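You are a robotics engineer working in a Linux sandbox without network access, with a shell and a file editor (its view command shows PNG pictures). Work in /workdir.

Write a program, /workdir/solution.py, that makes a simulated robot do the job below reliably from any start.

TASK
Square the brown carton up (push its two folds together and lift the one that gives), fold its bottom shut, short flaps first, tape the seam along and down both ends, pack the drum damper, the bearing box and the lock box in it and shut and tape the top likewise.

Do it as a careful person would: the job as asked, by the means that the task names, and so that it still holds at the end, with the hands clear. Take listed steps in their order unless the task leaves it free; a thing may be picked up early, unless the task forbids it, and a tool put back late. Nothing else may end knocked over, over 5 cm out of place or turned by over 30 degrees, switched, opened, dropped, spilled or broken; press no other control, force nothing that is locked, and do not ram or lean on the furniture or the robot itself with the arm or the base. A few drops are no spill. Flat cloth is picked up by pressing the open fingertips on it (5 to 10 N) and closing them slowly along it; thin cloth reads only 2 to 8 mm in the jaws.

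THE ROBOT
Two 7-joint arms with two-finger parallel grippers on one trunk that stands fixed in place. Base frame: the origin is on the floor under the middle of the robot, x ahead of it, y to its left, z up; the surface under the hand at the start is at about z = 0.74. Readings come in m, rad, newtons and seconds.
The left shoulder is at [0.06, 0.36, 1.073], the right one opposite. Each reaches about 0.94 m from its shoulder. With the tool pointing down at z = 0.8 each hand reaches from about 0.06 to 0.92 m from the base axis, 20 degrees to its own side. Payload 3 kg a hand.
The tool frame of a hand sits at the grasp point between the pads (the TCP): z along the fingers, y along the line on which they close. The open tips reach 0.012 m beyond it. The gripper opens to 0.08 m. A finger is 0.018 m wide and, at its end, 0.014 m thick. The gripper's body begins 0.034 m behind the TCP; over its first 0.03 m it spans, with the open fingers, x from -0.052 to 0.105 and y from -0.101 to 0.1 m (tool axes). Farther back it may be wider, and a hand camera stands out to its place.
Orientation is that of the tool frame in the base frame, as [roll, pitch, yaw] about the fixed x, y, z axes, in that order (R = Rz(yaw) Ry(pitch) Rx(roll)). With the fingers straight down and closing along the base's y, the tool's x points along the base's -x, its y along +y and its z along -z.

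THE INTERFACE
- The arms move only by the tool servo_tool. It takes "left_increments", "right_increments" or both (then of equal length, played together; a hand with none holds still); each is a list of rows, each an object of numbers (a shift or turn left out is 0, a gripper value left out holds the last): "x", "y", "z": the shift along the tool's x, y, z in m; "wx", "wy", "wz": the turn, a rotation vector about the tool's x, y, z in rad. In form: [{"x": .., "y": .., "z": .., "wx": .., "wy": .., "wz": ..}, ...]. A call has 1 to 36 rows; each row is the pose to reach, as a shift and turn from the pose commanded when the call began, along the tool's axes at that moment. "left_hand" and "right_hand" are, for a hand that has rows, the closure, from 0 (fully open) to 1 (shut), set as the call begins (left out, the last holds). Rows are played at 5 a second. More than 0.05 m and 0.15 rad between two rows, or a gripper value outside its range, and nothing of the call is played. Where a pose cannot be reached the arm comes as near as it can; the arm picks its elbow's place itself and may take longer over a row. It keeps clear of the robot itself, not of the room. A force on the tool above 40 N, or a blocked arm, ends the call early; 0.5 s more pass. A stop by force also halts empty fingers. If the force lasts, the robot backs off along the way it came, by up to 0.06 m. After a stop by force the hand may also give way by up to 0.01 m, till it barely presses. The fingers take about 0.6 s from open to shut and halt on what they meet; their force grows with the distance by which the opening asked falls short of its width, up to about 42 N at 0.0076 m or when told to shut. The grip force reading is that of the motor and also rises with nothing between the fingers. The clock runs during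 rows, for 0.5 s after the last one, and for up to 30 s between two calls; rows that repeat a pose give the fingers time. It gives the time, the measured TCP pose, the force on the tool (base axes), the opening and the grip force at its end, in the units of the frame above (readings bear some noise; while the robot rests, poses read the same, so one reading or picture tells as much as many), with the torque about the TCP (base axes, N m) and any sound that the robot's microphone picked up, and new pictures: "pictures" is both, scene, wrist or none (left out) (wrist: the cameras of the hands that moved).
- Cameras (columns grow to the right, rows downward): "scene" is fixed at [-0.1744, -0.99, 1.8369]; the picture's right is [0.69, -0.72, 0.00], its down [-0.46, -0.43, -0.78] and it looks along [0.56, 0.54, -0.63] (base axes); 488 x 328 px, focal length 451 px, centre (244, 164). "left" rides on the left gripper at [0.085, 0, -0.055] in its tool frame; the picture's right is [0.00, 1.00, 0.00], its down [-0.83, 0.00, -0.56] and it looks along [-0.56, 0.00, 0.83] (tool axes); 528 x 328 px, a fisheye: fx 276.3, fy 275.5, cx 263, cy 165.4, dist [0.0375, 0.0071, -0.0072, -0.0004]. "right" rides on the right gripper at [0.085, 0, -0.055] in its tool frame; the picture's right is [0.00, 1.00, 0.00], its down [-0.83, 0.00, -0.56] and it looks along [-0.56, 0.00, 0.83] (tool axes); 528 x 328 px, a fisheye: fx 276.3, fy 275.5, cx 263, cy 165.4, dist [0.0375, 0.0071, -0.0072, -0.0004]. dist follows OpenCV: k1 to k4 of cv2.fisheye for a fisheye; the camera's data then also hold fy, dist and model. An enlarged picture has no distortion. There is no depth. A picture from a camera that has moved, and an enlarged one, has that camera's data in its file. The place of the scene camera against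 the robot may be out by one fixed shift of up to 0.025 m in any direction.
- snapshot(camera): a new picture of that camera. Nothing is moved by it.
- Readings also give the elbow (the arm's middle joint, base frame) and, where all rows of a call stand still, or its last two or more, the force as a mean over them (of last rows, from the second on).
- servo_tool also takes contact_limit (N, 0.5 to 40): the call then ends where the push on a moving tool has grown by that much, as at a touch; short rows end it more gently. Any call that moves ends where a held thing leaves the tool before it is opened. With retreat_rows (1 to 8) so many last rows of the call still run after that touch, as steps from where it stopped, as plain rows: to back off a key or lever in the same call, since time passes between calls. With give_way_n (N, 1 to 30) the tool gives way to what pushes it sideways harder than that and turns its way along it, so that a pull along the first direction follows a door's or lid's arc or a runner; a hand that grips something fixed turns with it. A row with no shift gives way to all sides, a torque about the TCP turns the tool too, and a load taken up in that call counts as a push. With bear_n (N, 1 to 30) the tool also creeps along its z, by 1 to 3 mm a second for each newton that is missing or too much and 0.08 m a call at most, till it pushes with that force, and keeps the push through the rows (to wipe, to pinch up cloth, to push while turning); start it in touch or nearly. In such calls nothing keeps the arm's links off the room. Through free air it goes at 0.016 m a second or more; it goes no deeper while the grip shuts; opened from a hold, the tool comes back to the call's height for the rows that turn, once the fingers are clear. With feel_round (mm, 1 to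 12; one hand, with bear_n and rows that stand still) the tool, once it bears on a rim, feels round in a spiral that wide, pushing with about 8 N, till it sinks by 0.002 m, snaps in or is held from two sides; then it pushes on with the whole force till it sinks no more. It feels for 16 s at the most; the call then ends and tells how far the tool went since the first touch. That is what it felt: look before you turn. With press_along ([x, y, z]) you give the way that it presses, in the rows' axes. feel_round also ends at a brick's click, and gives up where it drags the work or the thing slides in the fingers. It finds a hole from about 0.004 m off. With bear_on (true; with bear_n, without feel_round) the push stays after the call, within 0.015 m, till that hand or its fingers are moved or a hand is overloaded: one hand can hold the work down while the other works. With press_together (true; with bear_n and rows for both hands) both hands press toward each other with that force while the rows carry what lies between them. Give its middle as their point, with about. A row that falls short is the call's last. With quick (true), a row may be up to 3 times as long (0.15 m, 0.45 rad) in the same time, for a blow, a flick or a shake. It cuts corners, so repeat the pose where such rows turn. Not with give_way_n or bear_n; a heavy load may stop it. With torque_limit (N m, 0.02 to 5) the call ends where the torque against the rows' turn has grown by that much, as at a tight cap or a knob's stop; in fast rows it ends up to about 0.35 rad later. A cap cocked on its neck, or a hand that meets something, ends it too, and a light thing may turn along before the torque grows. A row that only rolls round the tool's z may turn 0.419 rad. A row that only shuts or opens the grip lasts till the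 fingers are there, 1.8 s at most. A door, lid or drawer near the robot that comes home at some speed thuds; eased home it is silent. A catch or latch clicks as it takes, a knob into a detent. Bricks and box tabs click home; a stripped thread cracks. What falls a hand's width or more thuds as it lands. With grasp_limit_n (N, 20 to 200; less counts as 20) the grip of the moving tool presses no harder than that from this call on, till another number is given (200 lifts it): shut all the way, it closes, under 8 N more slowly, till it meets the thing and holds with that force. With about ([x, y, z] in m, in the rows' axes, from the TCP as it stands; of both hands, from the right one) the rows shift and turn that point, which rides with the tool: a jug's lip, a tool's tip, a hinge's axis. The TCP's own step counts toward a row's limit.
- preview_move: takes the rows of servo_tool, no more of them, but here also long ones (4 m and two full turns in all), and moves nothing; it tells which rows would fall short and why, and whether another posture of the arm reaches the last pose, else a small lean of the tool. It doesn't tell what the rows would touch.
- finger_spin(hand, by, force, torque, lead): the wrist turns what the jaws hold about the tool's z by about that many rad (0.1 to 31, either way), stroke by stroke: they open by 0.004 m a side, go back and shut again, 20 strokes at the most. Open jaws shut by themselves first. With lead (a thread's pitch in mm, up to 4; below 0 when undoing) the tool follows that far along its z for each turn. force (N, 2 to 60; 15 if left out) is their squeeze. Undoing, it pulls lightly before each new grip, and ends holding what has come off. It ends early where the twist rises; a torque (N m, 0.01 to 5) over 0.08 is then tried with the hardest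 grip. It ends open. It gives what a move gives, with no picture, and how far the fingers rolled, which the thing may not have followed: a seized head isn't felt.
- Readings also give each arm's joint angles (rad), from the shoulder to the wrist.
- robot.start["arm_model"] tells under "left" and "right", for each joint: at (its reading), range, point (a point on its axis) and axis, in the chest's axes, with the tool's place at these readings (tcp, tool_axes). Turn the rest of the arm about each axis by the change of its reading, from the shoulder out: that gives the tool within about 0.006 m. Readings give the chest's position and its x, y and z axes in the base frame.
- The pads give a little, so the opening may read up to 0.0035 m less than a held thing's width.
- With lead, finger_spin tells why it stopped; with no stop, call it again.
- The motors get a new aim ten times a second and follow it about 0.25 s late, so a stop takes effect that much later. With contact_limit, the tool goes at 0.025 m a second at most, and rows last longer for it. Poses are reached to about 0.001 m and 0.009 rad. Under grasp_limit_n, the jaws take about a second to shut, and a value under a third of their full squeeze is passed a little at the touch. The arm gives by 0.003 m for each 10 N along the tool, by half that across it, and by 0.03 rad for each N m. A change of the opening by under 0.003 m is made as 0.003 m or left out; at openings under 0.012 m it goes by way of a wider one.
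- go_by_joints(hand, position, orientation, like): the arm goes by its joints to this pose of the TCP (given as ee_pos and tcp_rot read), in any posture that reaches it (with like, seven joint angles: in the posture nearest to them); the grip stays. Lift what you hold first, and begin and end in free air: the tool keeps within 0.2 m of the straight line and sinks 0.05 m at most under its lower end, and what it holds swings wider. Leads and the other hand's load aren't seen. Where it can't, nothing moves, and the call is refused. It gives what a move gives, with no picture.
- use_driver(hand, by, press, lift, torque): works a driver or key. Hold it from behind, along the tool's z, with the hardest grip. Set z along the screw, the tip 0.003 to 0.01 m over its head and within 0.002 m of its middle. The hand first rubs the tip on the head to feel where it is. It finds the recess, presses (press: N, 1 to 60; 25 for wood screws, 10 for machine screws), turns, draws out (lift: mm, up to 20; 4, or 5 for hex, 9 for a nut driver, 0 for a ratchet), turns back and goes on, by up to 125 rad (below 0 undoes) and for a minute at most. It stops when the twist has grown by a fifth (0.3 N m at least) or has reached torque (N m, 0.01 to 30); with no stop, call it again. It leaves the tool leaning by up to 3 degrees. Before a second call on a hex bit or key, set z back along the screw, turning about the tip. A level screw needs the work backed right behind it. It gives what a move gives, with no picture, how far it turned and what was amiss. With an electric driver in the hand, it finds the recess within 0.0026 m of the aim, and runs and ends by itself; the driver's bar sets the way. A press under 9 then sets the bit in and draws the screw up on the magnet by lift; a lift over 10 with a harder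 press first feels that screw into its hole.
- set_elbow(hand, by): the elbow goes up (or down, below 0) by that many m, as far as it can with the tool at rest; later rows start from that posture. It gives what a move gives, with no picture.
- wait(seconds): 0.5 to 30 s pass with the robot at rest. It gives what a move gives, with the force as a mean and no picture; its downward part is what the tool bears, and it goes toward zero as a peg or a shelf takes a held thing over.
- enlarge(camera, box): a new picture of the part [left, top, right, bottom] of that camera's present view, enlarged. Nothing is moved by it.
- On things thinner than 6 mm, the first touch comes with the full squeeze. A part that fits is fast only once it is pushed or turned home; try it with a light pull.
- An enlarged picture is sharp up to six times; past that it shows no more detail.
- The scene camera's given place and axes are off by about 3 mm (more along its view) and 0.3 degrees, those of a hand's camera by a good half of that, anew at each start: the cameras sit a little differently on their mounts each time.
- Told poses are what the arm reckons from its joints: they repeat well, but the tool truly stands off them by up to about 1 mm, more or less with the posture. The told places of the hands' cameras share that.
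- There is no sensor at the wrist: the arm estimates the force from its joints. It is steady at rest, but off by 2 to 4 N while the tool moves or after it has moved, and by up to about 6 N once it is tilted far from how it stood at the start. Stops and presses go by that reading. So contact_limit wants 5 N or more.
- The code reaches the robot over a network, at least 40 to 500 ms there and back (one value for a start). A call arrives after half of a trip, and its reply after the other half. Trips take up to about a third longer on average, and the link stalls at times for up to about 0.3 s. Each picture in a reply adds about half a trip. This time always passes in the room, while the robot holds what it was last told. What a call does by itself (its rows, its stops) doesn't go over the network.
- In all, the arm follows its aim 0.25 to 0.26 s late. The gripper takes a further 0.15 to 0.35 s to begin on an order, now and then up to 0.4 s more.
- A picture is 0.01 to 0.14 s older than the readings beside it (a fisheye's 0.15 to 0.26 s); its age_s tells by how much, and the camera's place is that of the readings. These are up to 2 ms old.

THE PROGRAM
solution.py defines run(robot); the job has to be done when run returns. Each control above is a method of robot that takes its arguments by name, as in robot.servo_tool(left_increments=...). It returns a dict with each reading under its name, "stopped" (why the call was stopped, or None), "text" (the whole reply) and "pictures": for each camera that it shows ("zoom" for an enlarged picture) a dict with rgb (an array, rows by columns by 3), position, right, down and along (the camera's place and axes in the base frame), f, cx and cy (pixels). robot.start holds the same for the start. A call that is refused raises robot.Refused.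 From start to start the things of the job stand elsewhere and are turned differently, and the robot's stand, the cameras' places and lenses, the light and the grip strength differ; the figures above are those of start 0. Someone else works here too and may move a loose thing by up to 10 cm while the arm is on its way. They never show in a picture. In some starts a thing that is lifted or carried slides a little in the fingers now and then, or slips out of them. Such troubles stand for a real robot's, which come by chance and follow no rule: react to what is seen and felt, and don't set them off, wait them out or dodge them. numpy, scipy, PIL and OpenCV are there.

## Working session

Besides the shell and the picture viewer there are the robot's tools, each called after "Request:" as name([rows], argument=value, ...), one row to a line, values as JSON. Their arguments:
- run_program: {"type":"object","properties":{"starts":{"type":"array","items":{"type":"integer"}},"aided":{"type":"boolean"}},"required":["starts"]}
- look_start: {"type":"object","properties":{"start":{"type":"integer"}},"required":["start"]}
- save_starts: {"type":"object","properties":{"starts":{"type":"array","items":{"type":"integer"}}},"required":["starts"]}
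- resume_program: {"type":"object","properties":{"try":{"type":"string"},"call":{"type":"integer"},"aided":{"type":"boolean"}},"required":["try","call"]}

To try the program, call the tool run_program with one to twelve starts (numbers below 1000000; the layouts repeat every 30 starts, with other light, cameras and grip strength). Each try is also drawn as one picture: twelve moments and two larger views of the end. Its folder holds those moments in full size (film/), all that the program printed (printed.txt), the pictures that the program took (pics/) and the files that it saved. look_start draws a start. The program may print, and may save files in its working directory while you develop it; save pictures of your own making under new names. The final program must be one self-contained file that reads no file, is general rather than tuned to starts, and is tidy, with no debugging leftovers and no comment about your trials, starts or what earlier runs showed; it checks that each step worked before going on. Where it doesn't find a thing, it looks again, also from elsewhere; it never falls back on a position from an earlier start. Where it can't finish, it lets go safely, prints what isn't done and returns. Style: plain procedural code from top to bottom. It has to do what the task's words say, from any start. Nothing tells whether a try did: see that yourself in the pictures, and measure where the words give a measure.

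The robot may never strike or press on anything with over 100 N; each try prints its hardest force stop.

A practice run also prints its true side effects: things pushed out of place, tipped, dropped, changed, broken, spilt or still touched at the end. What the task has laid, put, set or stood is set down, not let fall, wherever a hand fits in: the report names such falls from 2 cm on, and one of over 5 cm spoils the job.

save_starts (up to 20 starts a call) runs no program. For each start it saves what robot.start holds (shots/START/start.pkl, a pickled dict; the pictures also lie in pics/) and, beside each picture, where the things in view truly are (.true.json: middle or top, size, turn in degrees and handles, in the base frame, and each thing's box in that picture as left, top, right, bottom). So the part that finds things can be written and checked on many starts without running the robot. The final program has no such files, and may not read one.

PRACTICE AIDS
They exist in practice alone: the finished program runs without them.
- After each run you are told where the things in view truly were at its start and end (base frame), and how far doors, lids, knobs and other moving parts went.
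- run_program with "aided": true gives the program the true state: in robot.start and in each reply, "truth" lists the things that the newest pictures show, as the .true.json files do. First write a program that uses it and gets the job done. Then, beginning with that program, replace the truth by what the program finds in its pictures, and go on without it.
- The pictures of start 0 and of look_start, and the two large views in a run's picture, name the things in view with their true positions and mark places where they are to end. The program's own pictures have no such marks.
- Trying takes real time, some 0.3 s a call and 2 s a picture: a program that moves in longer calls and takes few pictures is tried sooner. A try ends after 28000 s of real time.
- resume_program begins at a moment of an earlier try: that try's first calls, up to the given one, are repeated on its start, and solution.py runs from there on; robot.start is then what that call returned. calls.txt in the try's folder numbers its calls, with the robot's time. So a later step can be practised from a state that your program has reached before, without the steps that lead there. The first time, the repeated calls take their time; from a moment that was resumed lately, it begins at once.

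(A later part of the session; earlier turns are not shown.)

Request:
run_program(starts=[5,3,19,13], aided=true)

```text
start 5: the program ran to its end; ended at 731 s after 378 calls; force stops 0; side effects: drum damper was let fall 4 cm into its place; picture: runs/049_start5/film.png
truly, at the start (base frame, m): brown carton middle [0.701, -0.161, 0.742], turned -85.0 degrees; drum damper middle [0.727, 0.02, 0.753], turned -15.0 degrees; brown carton inside top [0.656, -0.165, 0.818], turned -85.0 degrees; bearing box middle [0.594, 0.164, 0.752], turned -100.0 degrees; lock box middle [0.716, 0.246, 0.759], turned 17.0 degrees; brown carton back bottom flap middle [0.625, -0.318, 0.751], turned to 0.0 degrees (shut 90.0, open 0.0); brown carton front bottom flap middle [0.612, -0.169, 0.742], turned to 0.0 degrees (shut 90.0, open 0.0); brown carton left bottom flap middle [0.614, -0.139, 0.748], turned to 0.0 degrees (shut 90.0, open 0.0); brown carton back wall middle [0.714, -0.311, 0.751], turned to 178.0 degrees (shut 90.0, open 0.0); brown carton left wall middle [0.698, -0.131, 0.748], turned to 2.0 degrees (shut 90.0, open 0.0); brown carton back top flap middle [0.802, -0.303, 0.751], turned to 0.0 degrees (shut 90.0, open 0.0); brown carton left top flap middle [0.783, -0.124, 0.748], turned to 0.0 degrees (shut 90.0, open 0.0); brown carton front top flap middle [0.789, -0.154, 0.742], turned to 0.0 degrees (shut 90.0, open 0.0)
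truly, at the end (base frame, m): brown carton middle [0.65, -0.001, 0.793], turned -2.0 degrees; drum damper middle [0.652, -0.112, 0.761], turned -11.0 degrees; brown carton inside top [0.646, -0.078, 0.748], turned -2.0 degrees; bearing box middle [0.614, 0.276, 0.752], turned -32.0 degrees; lock box middle [0.716, 0.246, 0.759], turned 17.0 degrees; brown carton back top flap middle [0.648, -0.188, 0.861], turned to -62.0 degrees (shut 90.0, open 0.0); brown carton left top flap middle [0.543, -0.074, 0.877], turned to 0.5 degrees (shut 90.0, open 0.0); brown carton front top flap middle [0.651, 0.033, 0.86], turned to -64.8 degrees (shut 90.0, open 0.0); brown carton right top flap middle [0.756, -0.082, 0.877], turned to 0.0 degrees (shut 90.0, open 0.0); brown carton back wall middle [0.65, -0.155, 0.792], turned to 92.5 degrees (shut 90.0, open 0.0); brown carton left wall middle [0.543, -0.073, 0.793], turned to 87.5 degrees (shut 90.0, open 0.0)
truly, parts that move: brown carton back bottom flap turns from 90 (shut) to 0 (open) degrees: 0 at the start, -0.2 to 90.3 on the way, 89.9 at the end; brown carton front bottom flap turns from 90 (shut) to 0 (open) degrees: 0 at the start, 0 to 90.3 on the way, 90.1 at the end; brown carton left bottom flap turns from 90 (shut) to 0 (open) degrees: 0 at the start, 0 to 119.7 on the way, 89.8 at the end; brown carton back wall turns from 90 (shut) to 0 (open) degrees: 178 at the start, 45 to 178 on the way, 92.5 at the end; brown carton left wall turns from 90 (shut) to 0 (open) degrees: 2 at the start, 2 to 135 on the way, 87.5 at the end; brown carton back top flap turns from 90 (shut) to 0 (open) degrees: 0 at the start, -115.5 to 1.6 on the way, -62 at the end; brown carton left top flap turns from 90 (shut) to 0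 (open) degrees: 0 at the start, 0 to 0.5 on the way, 0.5 at the end; brown carton front top flap turns from 90 (shut) to 0 (open) degrees: 0 at the start, -120.5 to 2.4 on the way, -64.8 at the end
Stopped: the bearing box could not be packed. Not done: packing the bearing box; packing the lock box; folding the top shut; taping the top.

start 3: the program ran to its end; ended at 908 s after 412 calls; force stops 0; side effects: drum damper was let fall 3 cm into its place; picture: runs/049_start3/film.png
truly, at the start (base frame, m): brown carton middle [0.672, -0.145, 0.742], turned -85.0 degrees; drum damper middle [0.797, 0.063, 0.753], turned 2.0 degrees; brown carton inside top [0.627, -0.149, 0.818], turned -85.0 degrees; bearing box middle [0.716, 0.176, 0.752], turned -51.0 degrees; lock box middle [0.905, 0.147, 0.759], turned -16.0 degrees; brown carton back bottom flap middle [0.597, -0.302, 0.751], turned to 0.0 degrees (shut 90.0, open 0.0); brown carton right bottom flap middle [0.604, -0.332, 0.744], turned to -0.0 degrees (shut 90.0, open 0.0); brown carton front bottom flap middle [0.583, -0.153, 0.742], turned to 0.0 degrees (shut 90.0, open 0.0); brown carton back wall middle [0.686, -0.294, 0.751], turned to 178.0 degrees (shut 90.0, open 0.0); brown carton left bottom flap middle [0.584, -0.123, 0.748], turned to 0.0 degrees (shut 90.0, open 0.0); brown carton right wall middle [0.689, -0.324, 0.744], turned to 2.0 degrees (shut 90.0, open 0.0); brown carton left wall middle [0.669, -0.115, 0.748], turned to 2.0 degrees (shut 90.0, open 0.0); brown carton back top flap middle [0.774, -0.285, 0.751], turned to 0.0 degrees (shut 90.0, open 0.0); brown carton right top flap middle [0.773, -0.316, 0.744], turned to -0.0 degrees (shut 90.0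, open 0.0); brown carton left top flap middle [0.754, -0.107, 0.748], turned to 0.0 degrees (shut 90.0, open 0.0); brown carton front top flap middle [0.76, -0.136, 0.742], turned to 0.0 degrees (shut 90.0, open 0.0)
truly, at the end (base frame, m): brown carton middle [0.666, -0.008, 0.794], turned -1.0 degrees; drum damper middle [0.667, -0.121, 0.761], turned -11.0 degrees; brown carton inside top [0.664, -0.084, 0.749], turned -1.0 degrees; bearing box middle [0.712, 0.279, 0.752], turned -90.0 degrees; lock box middle [0.711, 0.4, 0.759], turned 0.0 degrees; brown carton back top flap middle [0.666, -0.197, 0.86], turned to -63.7 degrees (shut 90.0, open 0.0); brown carton left top flap middle [0.559, -0.083, 0.878], turned to 0.0 degrees (shut 90.0, open 0.0); brown carton front top flap middle [0.667, 0.026, 0.861], turned to -64.2 degrees (shut 90.0, open 0.0); brown carton right top flap middle [0.773, -0.088, 0.878], turned to 0.0 degrees (shut 90.0, open 0.0); brown carton back wall middle [0.666, -0.162, 0.792], turned to 91.6 degrees (shut 90.0, open 0.0); brown carton left wall middle [0.559, -0.082, 0.793], turned to 88.4 degrees (shut 90.0, open 0.0)
truly, parts that move: brown carton back bottom flap turns from 90 (shut) to 0 (open) degrees: 0 at the start, -0.3 to 89.8 on the way, 89.4 at the end; brown carton right bottom flap turns from 90 (shut) to 0 (open) degrees: -0 at the start, -0 to 119.6 on the way, 89.7 at the end; brown carton front bottom flap turns from 90 (shut) to 0 (open) degrees: 0 at the start, 0 to 90.1 on the way, 89.8 at the end; brown carton back wall turns from 90 (shut) to 0 (open) degrees: 178 at the start, 45 to 178 on the way, 91.6 at the end; brown carton left bottom flap turns from 90 (shut) to 0 (open) degrees: 0 at the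 start, 0 to 116.4 on the way, 89.7 at the end; brown carton right wall turns from 90 (shut) to 0 (open) degrees: 2 at the start, 2 to 135 on the way, 88.4 at the end; brown carton left wall turns from 90 (shut) to 0 (open) degrees: 2 at the start, 2 to 135 on the way, 88.4 at the end; brown carton back top flap turns from 90 (shut) to 0 (open) degrees: 0 at the start, -117.7 to 6 on the way, -63.7 at the end
Stopped: the bearing box could not be packed. Not done: packing the bearing box; packing the lock box; folding the top shut; taping the top.

start 19: the program ran to its end; ended at 599 s after 275 calls; force stops 0; side effects: drum damper was let fall 2 cm into its place; bearing box was let fall 3 cm into its place; picture: runs/049_start19/film.png
truly, at the start (base frame, m): brown carton middle [0.653, -0.234, 0.742], turned -64.0 degrees; drum damper middle [0.67, -0.067, 0.753], turned 6.0 degrees; brown carton inside top [0.613, -0.254, 0.818], turned -64.0 degrees; bearing box middle [0.657, 0.088, 0.752], turned -50.0 degrees; lock box middle [0.87, -0.05, 0.759], turned -1.0 degrees; brown carton back bottom flap middle [0.639, -0.408, 0.751], turned to 0.0 degrees (shut 90.0, open 0.0); brown carton front bottom flap middle [0.573, -0.273, 0.742], turned to 0.0 degrees (shut 90.0, open 0.0); brown carton right bottom flap middle [0.655, -0.433, 0.744], turned to -0.0 degrees (shut 90.0, open 0.0); brown carton left bottom flap middle [0.563, -0.244, 0.748], turned to 0.0 degrees (shut 90.0, open 0.0); brown carton back wall middle [0.718, -0.369, 0.751], turned to 178.0 degrees (shut 90.0, open 0.0); brown carton right wall middle [0.732, -0.396, 0.744], turned to 2.0 degrees (shut 90.0, open 0.0); brown carton left wall middle [0.639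, -0.207, 0.748], turned to 2.0 degrees (shut 90.0, open 0.0); brown carton back top flap middle [0.798, -0.33, 0.751], turned to 0.0 degrees (shut 90.0, open 0.0); brown carton front top flap middle [0.732, -0.195, 0.742], turned to 0.0 degrees (shut 90.0, open 0.0); brown carton left top flap middle [0.716, -0.17, 0.748], turned to 0.0 degrees (shut 90.0, open 0.0)
truly, at the end (base frame, m): brown carton middle [0.677, -0.008, 0.793], turned -18.0 degrees; drum damper middle [0.649, -0.114, 0.761], turned -28.0 degrees; brown carton inside top [0.653, -0.081, 0.748], turned -18.0 degrees; bearing box middle [0.716, -0.089, 0.759], turned 71.0 degrees; lock box middle [0.625, -0.054, 0.766], turned -18.0 degrees; brown carton left top flap middle [0.573, -0.055, 0.871], turned to 33.8 degrees (shut 90.0, open 0.0); brown carton right top flap middle [0.741, -0.11, 0.874], turned to 23.8 degrees (shut 90.0, open 0.0); brown carton back top flap middle [0.621, -0.19, 0.854], turned to -72.4 degrees (shut 90.0, open 0.0); brown carton front top flap middle [0.688, 0.026, 0.856], turned to -70.5 degrees (shut 90.0, open 0.0); brown carton back wall middle [0.632, -0.155, 0.792], turned to 91.4 degrees (shut 90.0, open 0.0); brown carton left wall middle [0.553, -0.049, 0.793], turned to 88.6 degrees (shut 90.0, open 0.0); brown carton right wall middle [0.756, -0.114, 0.793], turned to 88.6 degrees (shut 90.0, open 0.0); brown carton back bottom flap middle [0.644, -0.118, 0.742], turned to 89.8 degrees (shut 90.0, open 0.0); brown carton right bottom flap middle [0.72, -0.103, 0.746], turned to 89.7 degrees (shut 90.0, open 0.0); brown carton left bottom flap middle [0.589, -0.059, 0.746], turned to 89.7 degrees (shut 90.0, open 0.0); brown carton front bottom flap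 middle [0.665, -0.044, 0.742], turned to 90.0 degrees (shut 90.0, open 0.0)
truly, parts that move: brown carton back bottom flap turns from 90 (shut) to 0 (open) degrees: 0 at the start, -0.2 to 90.1 on the way, 89.8 at the end; brown carton front bottom flap turns from 90 (shut) to 0 (open) degrees: 0 at the start, 0 to 90.3 on the way, 90 at the end; brown carton right bottom flap turns from 90 (shut) to 0 (open) degrees: -0 at the start, -0 to 118.7 on the way, 89.7 at the end; brown carton left bottom flap turns from 90 (shut) to 0 (open) degrees: 0 at the start, 0 to 117.3 on the way, 89.7 at the end; brown carton back wall turns from 90 (shut) to 0 (open) degrees: 178 at the start, 45 to 178 on the way, 91.4 at the end; brown carton right wall turns from 90 (shut) to 0 (open) degrees: 2 at the start, 2 to 135 on the way, 88.6 at the end; brown carton left wall turns from 90 (shut) to 0 (open) degrees: 2 at the start, 2 to 135 on the way, 88.6 at the end; brown carton back top flap turns from 90 (shut) to 0 (open) degrees: 0 at the start, -133 to 4.6 on the way, -72.4 at the end
Stopped: a hand was held up (it fell short). Not done: folding the top shut; taping the top.

start 13: the program ran to its end; ended at 772 s after 397 calls; force stops 0; side effects: drum damper was let fall 4 cm into its place; picture: runs/049_start13/film.png
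truly, at the start (base frame, m): brown carton middle [0.744, -0.111, 0.742], turned -96.0 degrees; drum damper middle [0.643, 0.063, 0.753], turned -1.0 degrees; brown carton inside top [0.7, -0.106, 0.818], turned -96.0 degrees; bearing box middle [0.621, 0.185, 0.752], turned -97.0 degrees; lock box middle [0.759, 0.219, 0.759], turned 8.0 degrees; brown carton back bottom flap middle [0.639, -0.25, 0.751], turned to 0.0 degrees (shut 90.0, open 0.0); brown carton back wall middle [0.728, -0.26, 0.751], turned to 178.0 degrees (shut 90.0, open 0.0); brown carton front bottom flap middle [0.656, -0.101, 0.742], turned to 0.0 degrees (shut 90.0, open 0.0); brown carton back top flap middle [0.816, -0.269, 0.751], turned to 0.0 degrees (shut 90.0, open 0.0); brown carton left bottom flap middle [0.663, -0.071, 0.748], turned to 0.0 degrees (shut 90.0, open 0.0); brown carton left wall middle [0.747, -0.081, 0.748], turned to 2.0 degrees (shut 90.0, open 0.0); brown carton front top flap middle [0.832, -0.12, 0.742], turned to 0.0 degrees (shut 90.0, open 0.0); brown carton left top flap middle [0.832, -0.09, 0.748], turned to 0.0 degrees (shut 90.0, open 0.0)
truly, at the end (base frame, m): brown carton middle [0.656, -0.005, 0.793], turned -3.0 degrees; drum damper middle [0.656, -0.119, 0.761], turned -13.0 degrees; brown carton inside top [0.652, -0.081, 0.748], turned -3.0 degrees; bearing box middle [0.722, 0.4, 0.752], turned -90.0 degrees; lock box middle [0.759, 0.219, 0.759], turned 8.0 degrees; brown carton back top flap middle [0.651, -0.193, 0.86], turned to -63.5 degrees (shut 90.0, open 0.0); brown carton left top flap middle [0.547, -0.077, 0.878], turned to 0.2 degrees (shut 90.0, open 0.0); brown carton front top flap middle [0.657, 0.029, 0.861],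 turned to -62.9 degrees (shut 90.0, open 0.0); brown carton right top flap middle [0.761, -0.086, 0.878], turned to -0.0 degrees (shut 90.0, open 0.0); brown carton back wall middle [0.652, -0.158, 0.792], turned to 91.3 degrees (shut 90.0, open 0.0); brown carton left wall middle [0.547, -0.077, 0.793], turned to 88.7 degrees (shut 90.0, open 0.0)
truly, parts that move: brown carton back bottom flap turns from 90 (shut) to 0 (open) degrees: 0 at the start, -0.1 to 90.2 on the way, 89.8 at the end; brown carton back wall turns from 90 (shut) to 0 (open) degrees: 178 at the start, 45 to 178 on the way, 91.3 at the end; brown carton front bottom flap turns from 90 (shut) to 0 (open) degrees: 0 at the start, 0 to 90.3 on the way, 90 at the end; brown carton back top flap turns from 90 (shut) to 0 (open) degrees: 0 at the start, -118.3 to 4.1 on the way, -63.5 at the end; brown carton left bottom flap turns from 90 (shut) to 0 (open) degrees: 0 at the start, 0 to 117.7 on the way, 89.7 at the end; brown carton left wall turns from 90 (shut) to 0 (open) degrees: 2 at the start, 2 to 135 on the way, 88.7 at the end; brown carton front top flap turns from 90 (shut) to 0 (open) degrees: 0 at the start, -117.5 to 2.7 on the way, -62.9 at the end; brown carton left top flap turns from 90 (shut) to 0 (open) degrees: 0 at the start, 0 to 0.2 on the way, 0.2 at the end
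Stopped: the bearing box could not be packed. Not done: packing the bearing box; packing the lock box; folding the top shut; taping the top.
```

```bash
cd /workdir && cut -c1-230 runs/049_start5/seen.txt | head -90
```

```text
== finding the things #0 t0
   flat #4 true [0.708, -0.236] 5 err [1.6, -3.5] mm 0.0 deg
   gun #4 true [0.769, -0.51] 25 err [-2.4, -1.8] mm 0.9 deg
   part #4 drum damper true [0.727, 0.02] -15 err [6.8, -2.3] mm 0.0 deg
   part #4 bearing box true [0.594, 0.164] -100 err [1.2, 1.1] mm 0.6 deg
   part #4 lock box true [0.716, 0.246] 17 err [3.0, 0.4] mm 1.7 deg
== clearing a place to work on #4 t3
   part #9 drum damper true [0.727, 0.02] -15 err [-1.5, -1.4] mm 0.0 deg
   part #21 bearing box true [0.594, 0.164] -10 err [0.4, -0.2] mm 0.6 deg
== squaring the carton up #29 t54
   flat #34 true [0.708, -0.236] 5 err [1.5, -2.9] mm 0.6 deg
   flat #44 true [0.655, -0.154] -1 err [2.6, 0.3] mm 0.7 deg
   carton #61 [0.6561, -0.0758] yaw -0.3 shear -0.01 long [0.0, 0.0] dz 0.0002 tip 0.0 short [0.0, 0.1] other [0.0, 0.0, 0.0, -0.0] | SEEN [0.6583, -0.0752] yaw -0.4 shear -0.01 long [0.0, 0.0]
== standing it bottom up #61 t120
   carton #72 [0.6465, -0.08] yaw -0.2 shear -0.00 long [0.0, 0.0] dz -0.0002 tip 0.0 short [0.0, 0.1] other [0.2, 0.0, 0.0, -0.0] | SEEN [0.6488, -0.0788] yaw -0.2 shear -0.01 long [0.0, 1.0]
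== folding the bottom shut #72 t139
   carton #81 [0.646, -0.079] yaw -0.0 shear 0.01 long [0.0, 0.0] dz -0.0002 tip 0.0 short [66.1, 65.3] other [0.6, 0.4, 0.0, -0.0] | SEEN [0.6477, -0.0788] yaw 0.0 shear 0.00 long [1.0, 1.0]
   carton #91 [0.655, -0.079] yaw 0.0 shear 0.03 long [0.0, 0.0] dz -0.0002 tip 0.0 short [66.0, 65.2] other [0.6, 0.4, 0.0, -0.0] | SEEN [0.6581, -0.079] yaw 0.0 shear 0.03 long [-1.0, 1.0]
== taping the bottom #108 t216
   gun #112 None | ([0.769, -0.51], 26)
     ingrip #117 [-1.0, 0.0, -1.0] mm grip 27
     ingrip #119 [-2.0, 0.0, -1.0] mm grip 27
     ingrip #123 [-2.0, 0.0, -1.0] mm grip 27
     ingrip #149 [-1.0, 0.0, -1.0] mm grip 27
     ingrip #151 [-2.0, 1.0, -2.0] mm grip 27
     ingrip #153 [-0.0, 1.0, -1.0] mm grip 27
   gun #162 true [0.772, -0.509] 26 err [0.3, 1.0] mm 0.1 deg
   carton #166 [0.6565, -0.0798] yaw 1.5 shear 0.05 long [90.0, 90.0] dz -0.0002 tip 0.0 short [89.9, 89.9] other [1.5, 1.5, 0.0, -0.0] | SEEN [0.6593, -0.0796] yaw 0.0 shear 0.03 long [82.0, 82.0]
   tape #169 True
== turning the carton upright #169 t337
   carton #180 [0.6509, -0.0805] yaw -0.1 shear 0.05 long [90.0, 90.0] dz -0.0019 tip 2.6 short [89.9, 89.9] other [1.3, 0.8, 0.1, -0.0] | SEEN [0.6527, -0.0782] yaw 0.8 shear 0.04 long [82.0, 82.0]
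   carton #191 [0.652, -0.0802] yaw -0.8 shear 0.04 long [90.0, 90.0] dz -0.0103 tip 0.2 short [89.9, None] other [1.2, 0.8, 0.5, 0.0] | SEEN [0.655, -0.0808] yaw -2.8 shear 0.06 long [82.0, 82.0]
== spreading the top flaps #191 t378
   carton #200 [0.6495, -0.078] yaw -2.8 shear -0.04 long [-65.0, -62.0] dz -0.0105 tip 0.0 short [0.5, 0.0] other [90.2, 90.0, 89.8, 89.8] | SEEN [0.6509, -0.0784] yaw -2.7 shear -0.04 long [-70.0, -71.0]
== packing the drum damper #200 t395
   part #204 drum damper true [0.72, 0.37] 0 err [-0.5, -1.0] mm 0.6 deg
   carton #215 [0.6495, -0.078] yaw -2.8 shear -0.04 long [-65.0, -62.0] dz -0.0104 tip 0.1 short [0.5, 0.0] other [90.1, 89.9, 89.8, 89.8] | SEEN [0.6509, -0.0782] yaw -2.7 shear -0.04 long [-70.0, -71.0]
   inside #218 drum damper True ([0.003, -0.034, -0.092], -11.0, 0) seen True
== packing the bearing box #218 t430
   part #222 bearing box true [0.6, 0.28] 0 err [-0.3, -0.2] mm -0.3 deg
  ! #226 ['lower_into_carton:1041', 'pack:1056'] stopped in row 8 (left hand): the held thing left the tool; the commanded pose is now the measured one
   carton #230 [0.6495, -0.078] yaw -2.8 shear -0.04 long [-65.0, -62.0] dz -0.0104 tip 0.1 short [0.5, 0.0] other [90.1, 89.9, 89.8, 89.8] | SEEN [0.6515, -0.0782] yaw -2.5 shear -0.03 long [-70.0, -71.0]
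   inside #233 bearing box False ([-0.06, 0.405, -0.101], -50.0, 0) seen False
   part #238 bearing box true [0.609, 0.329] -50 err [0.1, 1.4] mm 0.6 deg
   part #242 bearing box true [0.609, 0.329] 40 err [0.2, -0.8] mm 0.0 deg
   carton #259 [0.6495, -0.078] yaw -2.8 shear -0.04 long [-65.0, -62.0] dz -0.0104 tip 0.1 short [0.5, 0.0] other [90.1, 89.9, 89.8, 89.8] | SEEN [0.651, -0.0779] yaw -2.4 shear -0.03 long [-70.0, -71.0]
   inside #262 bearing box False ([-0.059, 0.405, -0.101], -50.0, 0) seen False
   part #267 bearing box true [0.609, 0.329] -50 err [0.2, 0.9] mm 0.6 deg
   part #271 bearing box true [0.609, 0.329] 40 err [0.5, -1.7] mm -0.6 deg
  ! #275 ['lower_into_carton:1041', 'pack:1056'] stopped in row 11 (left hand): the held thing left the tool; the commanded pose is now the measured one
   carton #279 [0.6495, -0.078] yaw -2.8 shear -0.04 long [-65.0, -62.0] dz -0.0104 tip 0.1 short [0.5, 0.0] other [90.1, 89.9, 89.8, 89.8] | SEEN [0.651, -0.078] yaw -2.4 shear -0.03 long [-70.0, -71.0]
   inside #282 bearing box False ([-0.054, 0.354, -0.101], -33.0, 0) seen False
   part #287 bearing box true [0.612, 0.278] -33 err [0.6, 0.1] mm 1.1 deg
   part #292 bearing box true [0.612, 0.278] 57 err [0.1, -1.3] mm 1.1 deg
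   carton #310 [0.6498, -0.0777] yaw -2.4 shear -0.04 long [-65.0, -62.0] dz -0.0104 tip 0.1 short [0.5, 0.0] other [90.1, 89.9, 89.8, 89.8] | SEEN [0.651, -0.078] yaw -2.5 shear -0.03 long [-70.0, -71.0]
   inside #313 bearing box False ([-0.054, 0.354, -0.101], -33.0, 0) seen False
   part #318 bearing box true [0.612, 0.278] -33 err [1.0, 0.7] mm 1.7 deg
   part #322 bearing box true [0.612, 0.278] 57 err [1.1, -1.8] mm 0.2 deg
   carton #339 [0.6498, -0.0778] yaw -2.4 shear -0.04 long [-65.0, -62.0] dz -0.0102 tip 0.1 short [0.5, 0.0] other [90.1, 89.9, 89.8, 89.8] | SEEN [0.651, -0.078] yaw -2.1 shear -0.03 long [-70.0, -71.0]
   inside #342 bearing box False ([-0.051, 0.353, -0.101], -33.0, 0) seen False
   part #347 bearing box true [0.613, 0.277] -33 err [1.3, 1.3] mm -0.6 deg
   part #351 bearing box true [0.613, 0.277] 57 err [1.1, -1.0] mm 0.5 deg
   carton #368 [0.6498, -0.0778] yaw -2.4 shear -0.04 long [-65.0, -62.0] dz -0.0102 tip 0.1 short [0.5, 0.0] other [90.1, 89.9, 89.8, 89.8] | SEEN [0.651, -0.078] yaw -2.1 shear -0.03 long [-70.0, -71.0]
   inside #371 bearing box False ([-0.05, 0.352, -0.101], -32.0, 0) seen False
   part #376 bearing box true [0.614, 0.276] -32 err [1.6, 1.4] mm 2.0 deg
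```

```bash
cd /workdir && sed -n '/== packing the drum/,$p' runs/049_start5/moves.txt | cut -c1-200 | head -60; echo ......; sed -n '/== packing the drum/,$p' runs/049_start19/moves.txt | cut -c1-220
```

```text
== packing the drum damper
#201 t398 pick_up:661 l [0.7203, 0.3685, 0.9914] F[-1.0, -2.0, -1.0] w0.0796
#202 t400 pick_up:662 l [0.7206, 0.3696, 0.9124] F[-0.0, -1.0, 1.0] w0.0796
#205 t404 pick_up:673 l [0.6687, 0.3675, 0.8016] F[-1.0, -0.0, 0.0] w0.0477
#206 t406 pick_up:674 l [0.6683, 0.3683, 0.7611] F[-1.0, -2.0, -1.0] w0.0477
#207 t409 set_jaws:203 l [0.6684, 0.3682, 0.7614] F[-1.0, -2.0, -1.0] w0.0255
#208 t415 lower_into_carton:1041 l [0.6093, -0.1037, 0.8835] F[-1.0, 1.0, -2.0] w0.0255
#209 t419 lower_into_carton:1043 l [0.6094, -0.1043, 0.8234] F[-0.0, 0.0, 1.0] w0.0255
#210 t421 set_jaws:203 l [0.6094, -0.1043, 0.8237] F[-0.0, 1.0, 1.0] w0.0344
#211 t422 lift_to:228 l [0.6085, -0.1039, 0.9931] F[-2.0, -0.0, -1.0] w0.0344
#212 t427 stand_by:536 l [0.6137, 0.1088, 1.0996] F[-1.0, -1.0, -1.0] w0.0800 r [0.6148, -0.2705, 1.0991] F[-1.0, 1.0, 3.0] w0.0800
== packing the bearing box
#219 t436 pick_up:661 l [0.5986, 0.3066, 0.9904] F[-0.0, -2.0, -2.0] w0.0800
#220 t438 pick_up:662 l [0.5994, 0.3072, 0.9102] F[-1.0, -1.0, -1.0] w0.0800
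#223 t441 pick_up:673 l [0.5992, 0.3009, 0.7993] F[-1.0, -0.0, -2.0] w0.0800
#224 t444 pick_up:674 l [0.5995, 0.3014, 0.7594] F[-1.0, 0.0, -3.0] w0.0800
#225 t446 set_jaws:203 l [0.5995, 0.3015, 0.7595] F[-1.0, 0.0, -3.0] w0.0559
#226 t448 lower_into_carton:1041 l [0.598, 0.3005, 0.9886] F[0.0, -0.0, -1.0] w0.0188 heard: thud stopped in row 8 (left hand): the held thing left the tool; the commanded pose is now the measured one
#227 t454 stand_by:536 l [0.6151, 0.1102, 1.0997] F[-1.0, -1.0, -1.0] w0.0800 r [0.6145, -0.2705, 1.0994] F[1.0, 1.0, 0.0] w0.0800
#234 t459 stand_by:536 r [0.6145, -0.2704, 1.0994] F[1.0, 1.0, 0.0] w0.0800
#235 t462 search_part:646 l [0.55, 0.2, 1.0998] F[-2.0, -1.0, -1.0] w0.0800
#239 t468 pick_up:661 l [0.6104, 0.3317, 0.9899] F[-1.0, -0.0, -0.0] w0.0800
#240 t470 pick_up:662 l [0.6106, 0.3317, 0.912] F[0.0, -1.0, 1.0] w0.0800
#243 t473 pick_up:673 l [0.5927, 0.3136, 0.7993] F[0.0, -1.0, -0.0] w0.0800
#244 t476 pick_up:674 l [0.5928, 0.3144, 0.7589] F[-0.0, -1.0, 0.0] w0.0800
#245 t478 set_jaws:203 l [0.5928, 0.3145, 0.759] F[-0.0, -1.0, 0.0] w0.0559
#246 t485 lower_into_carton:1041 l [0.7066, -0.0688, 0.8829] F[0.0, 0.0, -2.0] w0.0559
#247 t488 lower_into_carton:1043 l [0.7065, -0.069, 0.8236] F[-0.0, -1.0, 1.0] w0.0559
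#248 t491 lower_into_carton:1041 l [0.7054, -0.092, 0.8826] F[-0.0, -1.0, -2.0] w0.0559
#249 t494 lower_into_carton:1043 l [0.7058, -0.0933, 0.8244] F[0.0, -1.0, -0.0] w0.0559
#250 t496 lift_to:228 l [0.7053, -0.0925, 0.9921] F[-1.0, 0.0, -2.0] w0.0559
#251 t501 set_down:695 l [0.592, 0.3138, 0.9992] F[0.0, 0.0, -1.0] w0.0559
#252 t503 set_down:697 l [0.5917, 0.3144, 0.774] F[1.0, 0.0, -2.0] w0.0559
#253 t505 set_down:698 l [0.5926, 0.3142, 0.7592] F[1.0, -0.0, 0.0] w0.0559 stopped in row 5 (left hand): the force on the tool changed by as much as was asked; the commanded pose now lies on the row'
#254 t507 set_jaws:203 l [0.5926, 0.3142, 0.7592] F[0.0, -0.0, 0.0] w0.0777
#255 t509 lift_to:228 l [0.5924, 0.3143, 0.9797] F[1.0, -1.0, -1.0] w0.0777
#256 t512 stand_by:536 l [0.6147, 0.1091, 1.0997] F[-2.0, 1.0, -1.0] w0.0777 r [0.6145, -0.2706, 1.0994] F[0.0, 0.0, 1.0] w0.0800
#263 t517 stand_by:536 r [0.6146, -0.2705, 1.0994] F[1.0, 0.0, 1.0] w0.0800
#264 t520 search_part:646 l [0.5501, 0.1993, 1.0998] F[-1.0, -0.0, -1.0] w0.0777
#268 t526 pick_up:661 l [0.6111, 0.3308, 0.9897] F[-0.0, -1.0, 0.0] w0.0777
#269 t528 pick_up:662 l [0.6112, 0.331, 0.9117] F[1.0, -0.0, -1.0] w0.0777
#272 t532 pick_up:673 l [0.5924, 0.3134, 0.799] F[-1.0, -1.0, -0.0] w0.0777
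#273 t534 pick_up:674 l [0.5918, 0.3133, 0.7591] F[1.0, -1.0, 0.0] w0.0777
#274 t537 set_jaws:203 l [0.5921, 0.3131, 0.759] F[1.0, -1.0, -0.0] w0.0559
#275 t540 lower_into_carton:1041 l [0.6102, 0.253, 0.9932] F[-0.0, -1.0, -1.0] w0.0101 heard: thud stopped in row 11 (left hand): the held thing left the tool; the commanded pose is now the measured o
#276 t541 stand_by:536 l [0.6143, 0.1097, 1.0997] F[-0.0, -0.0, -1.0] w0.0800 r [0.6143, -0.2703, 1.0995] F[1.0, 1.0, 1.0] w0.0800
#283 t547 stand_by:536 r [0.6145, -0.2704, 1.0994] F[2.0, 1.0, 1.0] w0.0800
#284 t550 search_part:646 l [0.5502, 0.2003, 1.0994] F[0.0, -0.0, -2.0] w0.0800
#288 t556 pick_up:661 l [0.6133, 0.2797, 0.99] F[-1.0, -1.0, -1.0] w0.0800
#289 t558 pick_up:662 l [0.6134, 0.2799, 0.9113] F[-1.0, -0.0, -1.0] w0.0800
#290 t559 straighten:238 l [0.6135, 0.2797, 0.9124] F[-1.0, -0.0, -1.0] w0.0800 Q4 [0.64, 0.26, -0.45, 2.26, -0.41, 0.57, -1.58]
#293 t562 pick_up:673 l [0.6009, 0.2587, 0.7985] F[0.0, -1.0, 2.0] w0.0800
#294 t565 pick_up:674 l [0.6004, 0.2588, 0.7592] F[1.0, 0.0, 0.0] w0.0800
#295 t567 set_jaws:203 l [0.6003, 0.2587, 0.7592] F[1.0, 0.0, 0.0] w0.0559
#296 t574 lower_into_carton:1041 l [0.7067, -0.0677, 0.8821] F[-0.0, -1.0, -3.0] w0.0559
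#297 t577 lower_into_carton:1043 l [0.707, -0.0676, 0.8233] F[1.0, -1.0, -0.0] w0.0559
#298 t580 lower_into_carton:1041 l [0.7061, -0.092, 0.8826] F[-1.0, -1.0, -2.0] w0.0559
#299 t583 lower_into_carton:1043 l [0.7065, -0.0913, 0.8232] F[-1.0, -1.0, -0.0] w0.0559
#300 t585 lift_to:228 l [0.7058, -0.0918, 0.9924] F[-0.0, -1.0, -2.0] w0.0559
#301 t590 set_down:695 l [0.6003, 0.2581, 0.9992] F[-1.0, 0.0, -2.0] w0.0559
......
== packing the drum damper
#214 t470 pick_up:661 l [0.7218, 0.3089, 0.9896] F[0.0, -0.0, 0.0] w0.0800
#215 t472 pick_up:662 l [0.7213, 0.31, 0.9111] F[0.0, 1.0, 2.0] w0.0800
#218 t477 pick_up:673 l [0.6686, 0.311, 0.7999] F[1.0, 0.0, 1.0] w0.0479
#219 t479 pick_up:674 l [0.668, 0.311, 0.7598] F[0.0, 1.0, 1.0] w0.0479
#220 t482 set_jaws:203 l [0.6681, 0.311, 0.7598] F[0.0, 1.0, 1.0] w0.0252
#221 t489 lower_into_carton:1041 l [0.6139, -0.1035, 0.8722] F[-0.0, 1.0, -1.0] w0.0252
#222 t492 lower_into_carton:1043 l [0.6142, -0.1043, 0.8138] F[0.0, 0.0, 4.0] w0.0252
#223 t494 set_jaws:203 l [0.6142, -0.1044, 0.8138] F[0.0, 1.0, 4.0] w0.0342
#224 t496 lift_to:228 l [0.6137, -0.1038, 0.9827] F[1.0, 0.0, -1.0] w0.0342
#225 t500 stand_by:536 l [0.6145, 0.1095, 1.0996] F[1.0, 0.0, 1.0] w0.0800 r [0.6151, -0.2694, 1.1006] F[2.0, 2.0, -1.0] w0.0800
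== packing the bearing box
#232 t508 pick_up:661 l [0.811, 0.2197, 0.9903] F[-0.0, 0.0, 1.0] w0.0800
#233 t510 pick_up:662 l [0.8118, 0.2197, 0.9118] F[0.0, 0.0, 1.0] w0.0800
#236 t515 pick_up:673 l [0.7876, 0.2216, 0.799] F[-0.0, -0.0, 1.0] w0.0800
#237 t517 pick_up:674 l [0.7876, 0.2215, 0.7586] F[-1.0, 1.0, 2.0] w0.0800
#238 t520 set_jaws:203 l [0.7875, 0.2215, 0.7587] F[-1.0, 1.0, 2.0] w0.0558
#239 t528 lower_into_carton:1041 l [0.7101, -0.0698, 0.8725] F[-2.0, 0.0, -0.0] w0.0558
#240 t529 lower_into_carton:1041 l [0.7099, -0.0698, 0.8729] F[-1.0, 0.0, -1.0] w0.0558
#241 t532 lower_into_carton:1043 l [0.7104, -0.0701, 0.8157] F[-0.0, 2.0, 4.0] w0.0558
#242 t535 set_jaws:203 l [0.7102, -0.0701, 0.8165] F[0.0, 1.0, 1.0] w0.0638
#243 t537 lift_to:228 l [0.71, -0.0691, 0.9829] F[0.0, 1.0, -1.0] w0.0638
#244 t540 stand_by:536 l [0.6145, 0.1093, 1.0989] F[1.0, 1.0, -1.0] w0.0798 r [0.6152, -0.2698, 1.1004] F[1.0, 2.0, 1.0] w0.0800
== packing the lock box
#251 t548 pick_up:661 l [0.6612, 0.2193, 0.99] F[0.0, 0.0, 1.0] w0.0798
#252 t550 pick_up:662 l [0.6615, 0.2194, 0.9119] F[-0.0, 0.0, 2.0] w0.0798
#255 t554 pick_up:673 l [0.621, 0.2193, 0.8116] F[0.0, 1.0, 3.0] w0.0718
#256 t557 pick_up:674 l [0.6206, 0.2199, 0.7705] F[1.0, -1.0, 1.0] w0.0718
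#257 t559 set_jaws:203 l [0.6206, 0.2198, 0.7707] F[1.0, -1.0, 1.0] w0.0488
#258 t565 lower_into_carton:1041 l [0.5993, -0.0624, 0.8725] F[-0.0, 0.0, 0.0] w0.0488
#259 t569 lower_into_carton:1043 l [0.5995, -0.0623, 0.8145] F[0.0, 3.0, 5.0] w0.0488
#260 t572 set_jaws:203 l [0.5995, -0.0624, 0.8156] F[1.0, 0.0, 2.0] w0.0578
#261 t574 lift_to:228 l [0.5996, -0.062, 0.9826] F[0.0, 1.0, 0.0] w0.0578
#262 t577 stand_by:536 l [0.6142, 0.1094, 1.0997] F[0.0, 0.0, -1.0] w0.0796 r [0.615, -0.2697, 1.1006] F[1.0, 3.0, 0.0] w0.0800
#263 t579 straighten:238 l [0.6145, 0.1099, 1.1001] F[1.0, 0.0, 0.0] w0.0796 Q4 [0.23, 0.13, 0.16, 1.85, 0.16, 1.1, -1.25]
== folding the top shut
#270 t587 fold_short_flaps:939 l [0.4756, -0.0292, 0.9525] F[-0.0, 1.0, 2.0] w0.0796 r [0.7399, -0.1264, 0.971] F[2.0, 1.0, -1.0] w0.0800
#271 t589 fold_short_flaps:940 l [0.4757, -0.029, 0.8922] F[0.0, -0.0, 2.0] w0.0796 r [0.7401, -0.1264, 0.912] F[0.0, 2.0, 0.0] w0.0800
#272 t594 fold_short_flaps:941 l [0.549, -0.0309, 0.8586] F[-4.0, 2.0, 3.0] w0.0793 r [0.6735, -0.1252, 0.8915] F[5.0, 1.0, 4.0] w0.0800 left hand out of reach, approached as far as the arm can: row 19 (row 19: the arm w
#273 t595 let_go:1284 l [0.5496, 0.0095, 0.917] F[0.0, -1.0, 1.0] w0.0796 r [0.6729, -0.1654, 0.9485] F[2.0, 3.0, 0.0] w0.0800
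#274 t597 lift_to:228 l [0.5502, 0.0096, 1.0492] F[0.0, 1.0, 0.0] w0.0796 r [0.673, -0.165, 1.0476] F[1.0, 2.0, 0.0] w0.0800
#275 t599 let_go:1294 l [0.5502, 0.0095, 1.0488] F[0.0, 1.0, 1.0] w0.0796 r [0.673, -0.1649, 1.0477] F[0.0, 1.0, 1.0] w0.0800
```

```bash
cd /workdir && cut -c1-250 runs/049_start19/seen.txt; for s in 3 13; do echo; grep -E "err|!|tape|==" runs/049_start$s/seen.txt | head -32 | cut -c1-200; done
```

```text
== finding the things #0 t0
   flat #4 true [0.686, -0.301] 26 err [1.7, -1.6] mm 0.6 deg
   gun #4 None | ([0.845, -0.614], 2)
   part #4 drum damper true [0.67, -0.067] 6 err [1.2, 2.2] mm 1.2 deg
   part #4 bearing box true [0.657, 0.088] -50 err [-0.8, 1.4] mm -1.2 deg
   part #4 lock box true [0.87, -0.05] -1 err [-2.6, 2.3] mm 2.2 deg
== clearing a place to work on #4 t3
   part #8 drum damper true [0.67, -0.067] 6 err [-0.3, 1.2] mm 0.6 deg
   part #20 lock box true [0.87, -0.05] -1 err [1.5, 1.9] mm -0.2 deg
   part #33 bearing box true [0.657, 0.088] 40 err [-0.4, 1.4] mm 0.3 deg
== squaring the carton up #41 t90
   flat #46 true [0.686, -0.301] 26 err [2.9, -1.4] mm 1.5 deg
   flat #56 true [0.65, -0.157] -1 err [1.2, -0.1] mm 0.1 deg
   carton #73 [0.6507, -0.0812] yaw -0.6 shear -0.01 long [0.0, 0.0] dz 0.0002 tip 0.0 short [0.0, 0.1] other [0.1, 0.0, 0.0, -0.0] | SEEN [0.6521, -0.0803] yaw -0.4 shear -0.03 long [0.0, 0.0]
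== standing it bottom up #73 t161
   carton #84 [0.6456, -0.08] yaw 0.4 shear 0.01 long [0.0, 0.0] dz -0.0002 tip 0.0 short [0.0, 0.1] other [0.1, 1.2, 0.0, -0.0] | SEEN [0.6466, -0.0793] yaw 0.5 shear 0.01 long [1.0, 2.0]
== folding the bottom shut #84 t183
   carton #93 [0.645, -0.0797] yaw 0.0 shear 0.01 long [0.0, 0.0] dz -0.0002 tip 0.0 short [65.1, 65.9] other [0.7, 0.5, 0.0, -0.0] | SEEN [0.6454, -0.079] yaw 0.5 shear 0.01 long [1.0, 2.0]
   carton #104 [0.654, -0.0795] yaw 0.3 shear 0.02 long [0.0, -0.0] dz -0.0002 tip 0.0 short [65.0, 65.8] other [0.9, 0.4, 0.0, -0.0] | SEEN [0.6562, -0.0788] yaw -0.2 shear 0.01 long [-3.0, 3.0]
== taping the bottom #121 t268
   gun #125 None | ([0.845, -0.611], 3)
     ingrip #130 [1.0, -1.0, 1.0] mm grip 36
     ingrip #132 [0.0, -0.0, 2.0] mm grip 36
     ingrip #136 [0.0, 0.0, 2.0] mm grip 37
     ingrip #161 [-1.0, 0.0, 2.0] mm grip 36
     ingrip #163 [-0.0, -0.0, 2.0] mm grip 36
     ingrip #165 [-1.0, -1.0, 1.0] mm grip 36
   gun #173 true [0.845, -0.611] 3 err [0.7, 0.7] mm 0.4 deg
   carton #178 [0.655, -0.087] yaw 0.6 shear 0.02 long [90.0, 90.0] dz -0.0002 tip 0.0 short [89.9, 89.9] other [0.9, 1.1, 0.0, -0.0] | SEEN [0.6568, -0.0857] yaw 0.0 shear 0.01 long [90.0, 90.0]
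   tape #181 True
== turning the carton upright #181 t403
   carton #193 [0.6503, -0.0793] yaw 0.2 shear 0.02 long [90.0, 90.0] dz -0.0010 tip 1.5 short [89.9, 89.9] other [0.8, 0.7, 0.0, -0.0] | SEEN [0.6518, -0.077] yaw 0.2 shear -0.02 long [90.0, 90.0]
   carton #204 [0.655, -0.0795] yaw -1.2 shear 0.02 long [90.0, 90.0] dz 0.0008 tip 0.5 short [89.8, 89.8] other [0.8, 0.7, 0.1, 0.0] | SEEN [0.6568, -0.0786] yaw -1.5 shear 0.03 long [90.0, 90.0]
== spreading the top flaps #204 t448
   carton #213 [0.654, -0.0802] yaw -1.3 shear -0.02 long [-71.0, -73.0] dz 0.0007 tip 0.3 short [0.1, 0.0] other [90.1, 89.7, 89.8, 89.8] | SEEN [0.6554, -0.078] yaw -1.8 shear -0.03 long [-70.0, -74.0]
== packing the drum damper #213 t466
   part #217 drum damper true [0.72, 0.31] -1 err [-1.2, 0.8] mm 0.7 deg
   carton #228 [0.654, -0.0802] yaw -1.4 shear -0.02 long [-71.0, -73.0] dz 0.0007 tip 0.4 short [0.1, 0.0] other [90.1, 89.7, 89.8, 89.8] | SEEN [0.6551, -0.0796] yaw -1.8 shear -0.03 long [-70.0, -74.0]
   inside #231 drum damper True ([0.004, -0.033, -0.082], -11.0, 0) seen True
== packing the bearing box #231 t504
   part #235 bearing box true [0.81, 0.22] 0 err [0.3, 1.9] mm -0.6 deg
   carton #247 [0.654, -0.0802] yaw -1.4 shear -0.02 long [-71.0, -72.0] dz 0.0007 tip 0.4 short [0.1, 0.0] other [90.1, 89.7, 89.7, 89.7] | SEEN [0.6551, -0.0796] yaw -1.8 shear -0.03 long [-70.0, -74.0]
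   inside #250 bearing box True ([0.061, 0.012, -0.083], 88.0, 0) seen True
== packing the lock box #250 t544
   part #254 lock box true [0.66, 0.219] 0 err [0.4, 1.2] mm 0.0 deg
   carton #266 [0.654, -0.0802] yaw -1.3 shear -0.02 long [-71.0, -72.0] dz 0.0004 tip 0.3 short [0.1, 0.0] other [90.0, 89.7, 89.7, 89.7] | SEEN [0.6551, -0.0794] yaw -1.8 shear -0.03 long [-70.0, -74.0]
   inside #269 lock box True ([-0.038, 0.016, -0.077], -2.0, 0) seen True
== folding the top shut #269 t583
  ! #272 ['fold_short_flaps:941', 'shut_top:1005'] ['left hand out of reach, approached as far as the arm can: row 19 (row 19: the arm would meet the other arm; short by 0.005 m and 0.0 rad)'

== finding the things #0 t0
   flat #4 true [0.679, -0.22] 5 err [2.4, 0.1] mm 0.6 deg
   part #4 drum damper true [0.797, 0.063] 2 err [10.0, -0.4] mm 3.0 deg
   part #4 bearing box true [0.716, 0.176] -51 err [2.6, 0.9] mm -0.2 deg
   part #4 lock box true [0.905, 0.147] -16 err [1.4, 1.0] mm -1.5 deg
== clearing a place to work on #4 t3
   part #8 drum damper true [0.797, 0.063] 2 err [-5.2, -1.8] mm 0.5 deg
   part #21 lock box true [0.905, 0.147] -16 err [-1.0, -0.4] mm 0.4 deg
   part #33 bearing box true [0.716, 0.176] 39 err [-2.5, -2.0] mm 0.7 deg
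== squaring the carton up #41 t90
   flat #46 true [0.679, -0.22] 5 err [1.3, -6.3] mm 0.3 deg
   flat #56 true [0.671, -0.149] 0 err [0.2, -4.7] mm -0.3 deg
== standing it bottom up #73 t162
== folding the bottom shut #84 t185
== taping the bottom #120 t275
   gun #175 true [0.831, -0.539] 24 err [-3.0, 1.7] mm 1.0 deg
   tape #183 True
== turning the carton upright #183 t415
== spreading the top flaps #205 t462
== packing the drum damper #214 t480
   part #218 drum damper true [0.715, 0.311] 0 err [-3.5, -0.7] mm 0.9 deg
== packing the bearing box #232 t521
   part #236 bearing box true [0.714, 0.219] 0 err [-2.8, -0.3] mm 0.6 deg
  ! #240 ['lower_into_carton:1041', 'pack:1056'] stopped in row 12 (left hand): the held thing left the tool; the commanded pose is now the measured one
   part #252 bearing box true [0.712, 0.199] -67 err [4.0, 0.4] mm -0.8 deg
   part #257 bearing box true [0.712, 0.199] 23 err [-2.6, -1.2] mm -0.5 deg
   part #269 bearing box true [0.713, 0.28] 0 err [-0.7, -2.7] mm 0.0 deg
   part #294 bearing box true [0.712, 0.28] -90 err [2.1, -0.7] mm 0.0 deg
   part #298 bearing box true [0.712, 0.28] 180 err [0.2, -2.8] mm 0.0 deg
   part #323 bearing box true [0.712, 0.28] -90 err [2.3, -0.7] mm -0.6 deg
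   part #327 bearing box true [0.712, 0.28] -0 err [0.2, -3.6] mm 0.0 deg
   part #352 bearing box true [0.712, 0.28] -90 err [2.9, -0.8] mm -1.0 deg

== finding the things #0 t0
   flat #4 true [0.736, -0.186] -6 err [-1.3, -1.5] mm -0.2 deg
   part #4 drum damper true [0.643, 0.063] -1 err [2.7, -2.2] mm 0.7 deg
   part #4 bearing box true [0.621, 0.185] -97 err [0.8, -1.7] mm -0.4 deg
   part #4 lock box true [0.759, 0.219] 8 err [-1.2, -2.0] mm 2.9 deg
== clearing a place to work on #4 t3
   part #8 drum damper true [0.643, 0.063] -1 err [-2.9, 1.0] mm 0.7 deg
   part #21 bearing box true [0.621, 0.185] -7 err [-1.2, 0.8] mm 0.1 deg
== squaring the carton up #29 t51
   flat #35 true [0.736, -0.186] -6 err [-0.8, -2.5] mm -0.2 deg
   flat #45 true [0.656, -0.151] 0 err [0.5, -3.6] mm 0.0 deg
== standing it bottom up #62 t116
== folding the bottom shut #73 t135
== taping the bottom #109 t210
   gun #159 true [0.828, -0.564] -11 err [-2.8, 0.4] mm 1.0 deg
   tape #166 True
== turning the carton upright #166 t322
== spreading the top flaps #188 t359
== packing the drum damper #197 t376
   part #201 drum damper true [0.723, 0.311] 0 err [-3.0, 0.2] mm 0.0 deg
== packing the bearing box #215 t410
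   part #219 bearing box true [0.722, 0.401] 0 err [-1.8, 0.2] mm 0.6 deg
   part #245 bearing box true [0.721, 0.4] -90 err [0.7, -2.7] mm 0.3 deg
   part #249 bearing box true [0.721, 0.4] 0 err [-1.3, 0.9] mm 0.0 deg
   part #275 bearing box true [0.722, 0.4] -90 err [-0.5, -2.9] mm 0.0 deg
   part #279 bearing box true [0.722, 0.4] 0 err [-1.8, 1.1] mm -0.3 deg
   part #305 bearing box true [0.722, 0.4] -90 err [0.7, -3.0] mm 1.8 deg
   part #309 bearing box true [0.722, 0.4] 0 err [-2.1, 0.5] mm 0.0 deg
   part #336 bearing box true [0.722, 0.4] -89 err [0.6, -2.9] mm -0.4 deg
   part #340 bearing box true [0.722, 0.4] 1 err [-1.3, 0.8] mm -0.1 deg
   part #366 bearing box true [0.723, 0.4] -89 err [0.2, -2.7] mm -0.3 deg
   part #370 bearing box true [0.723, 0.4] 91 err [-1.3, -1.4] mm 0.2 deg
```

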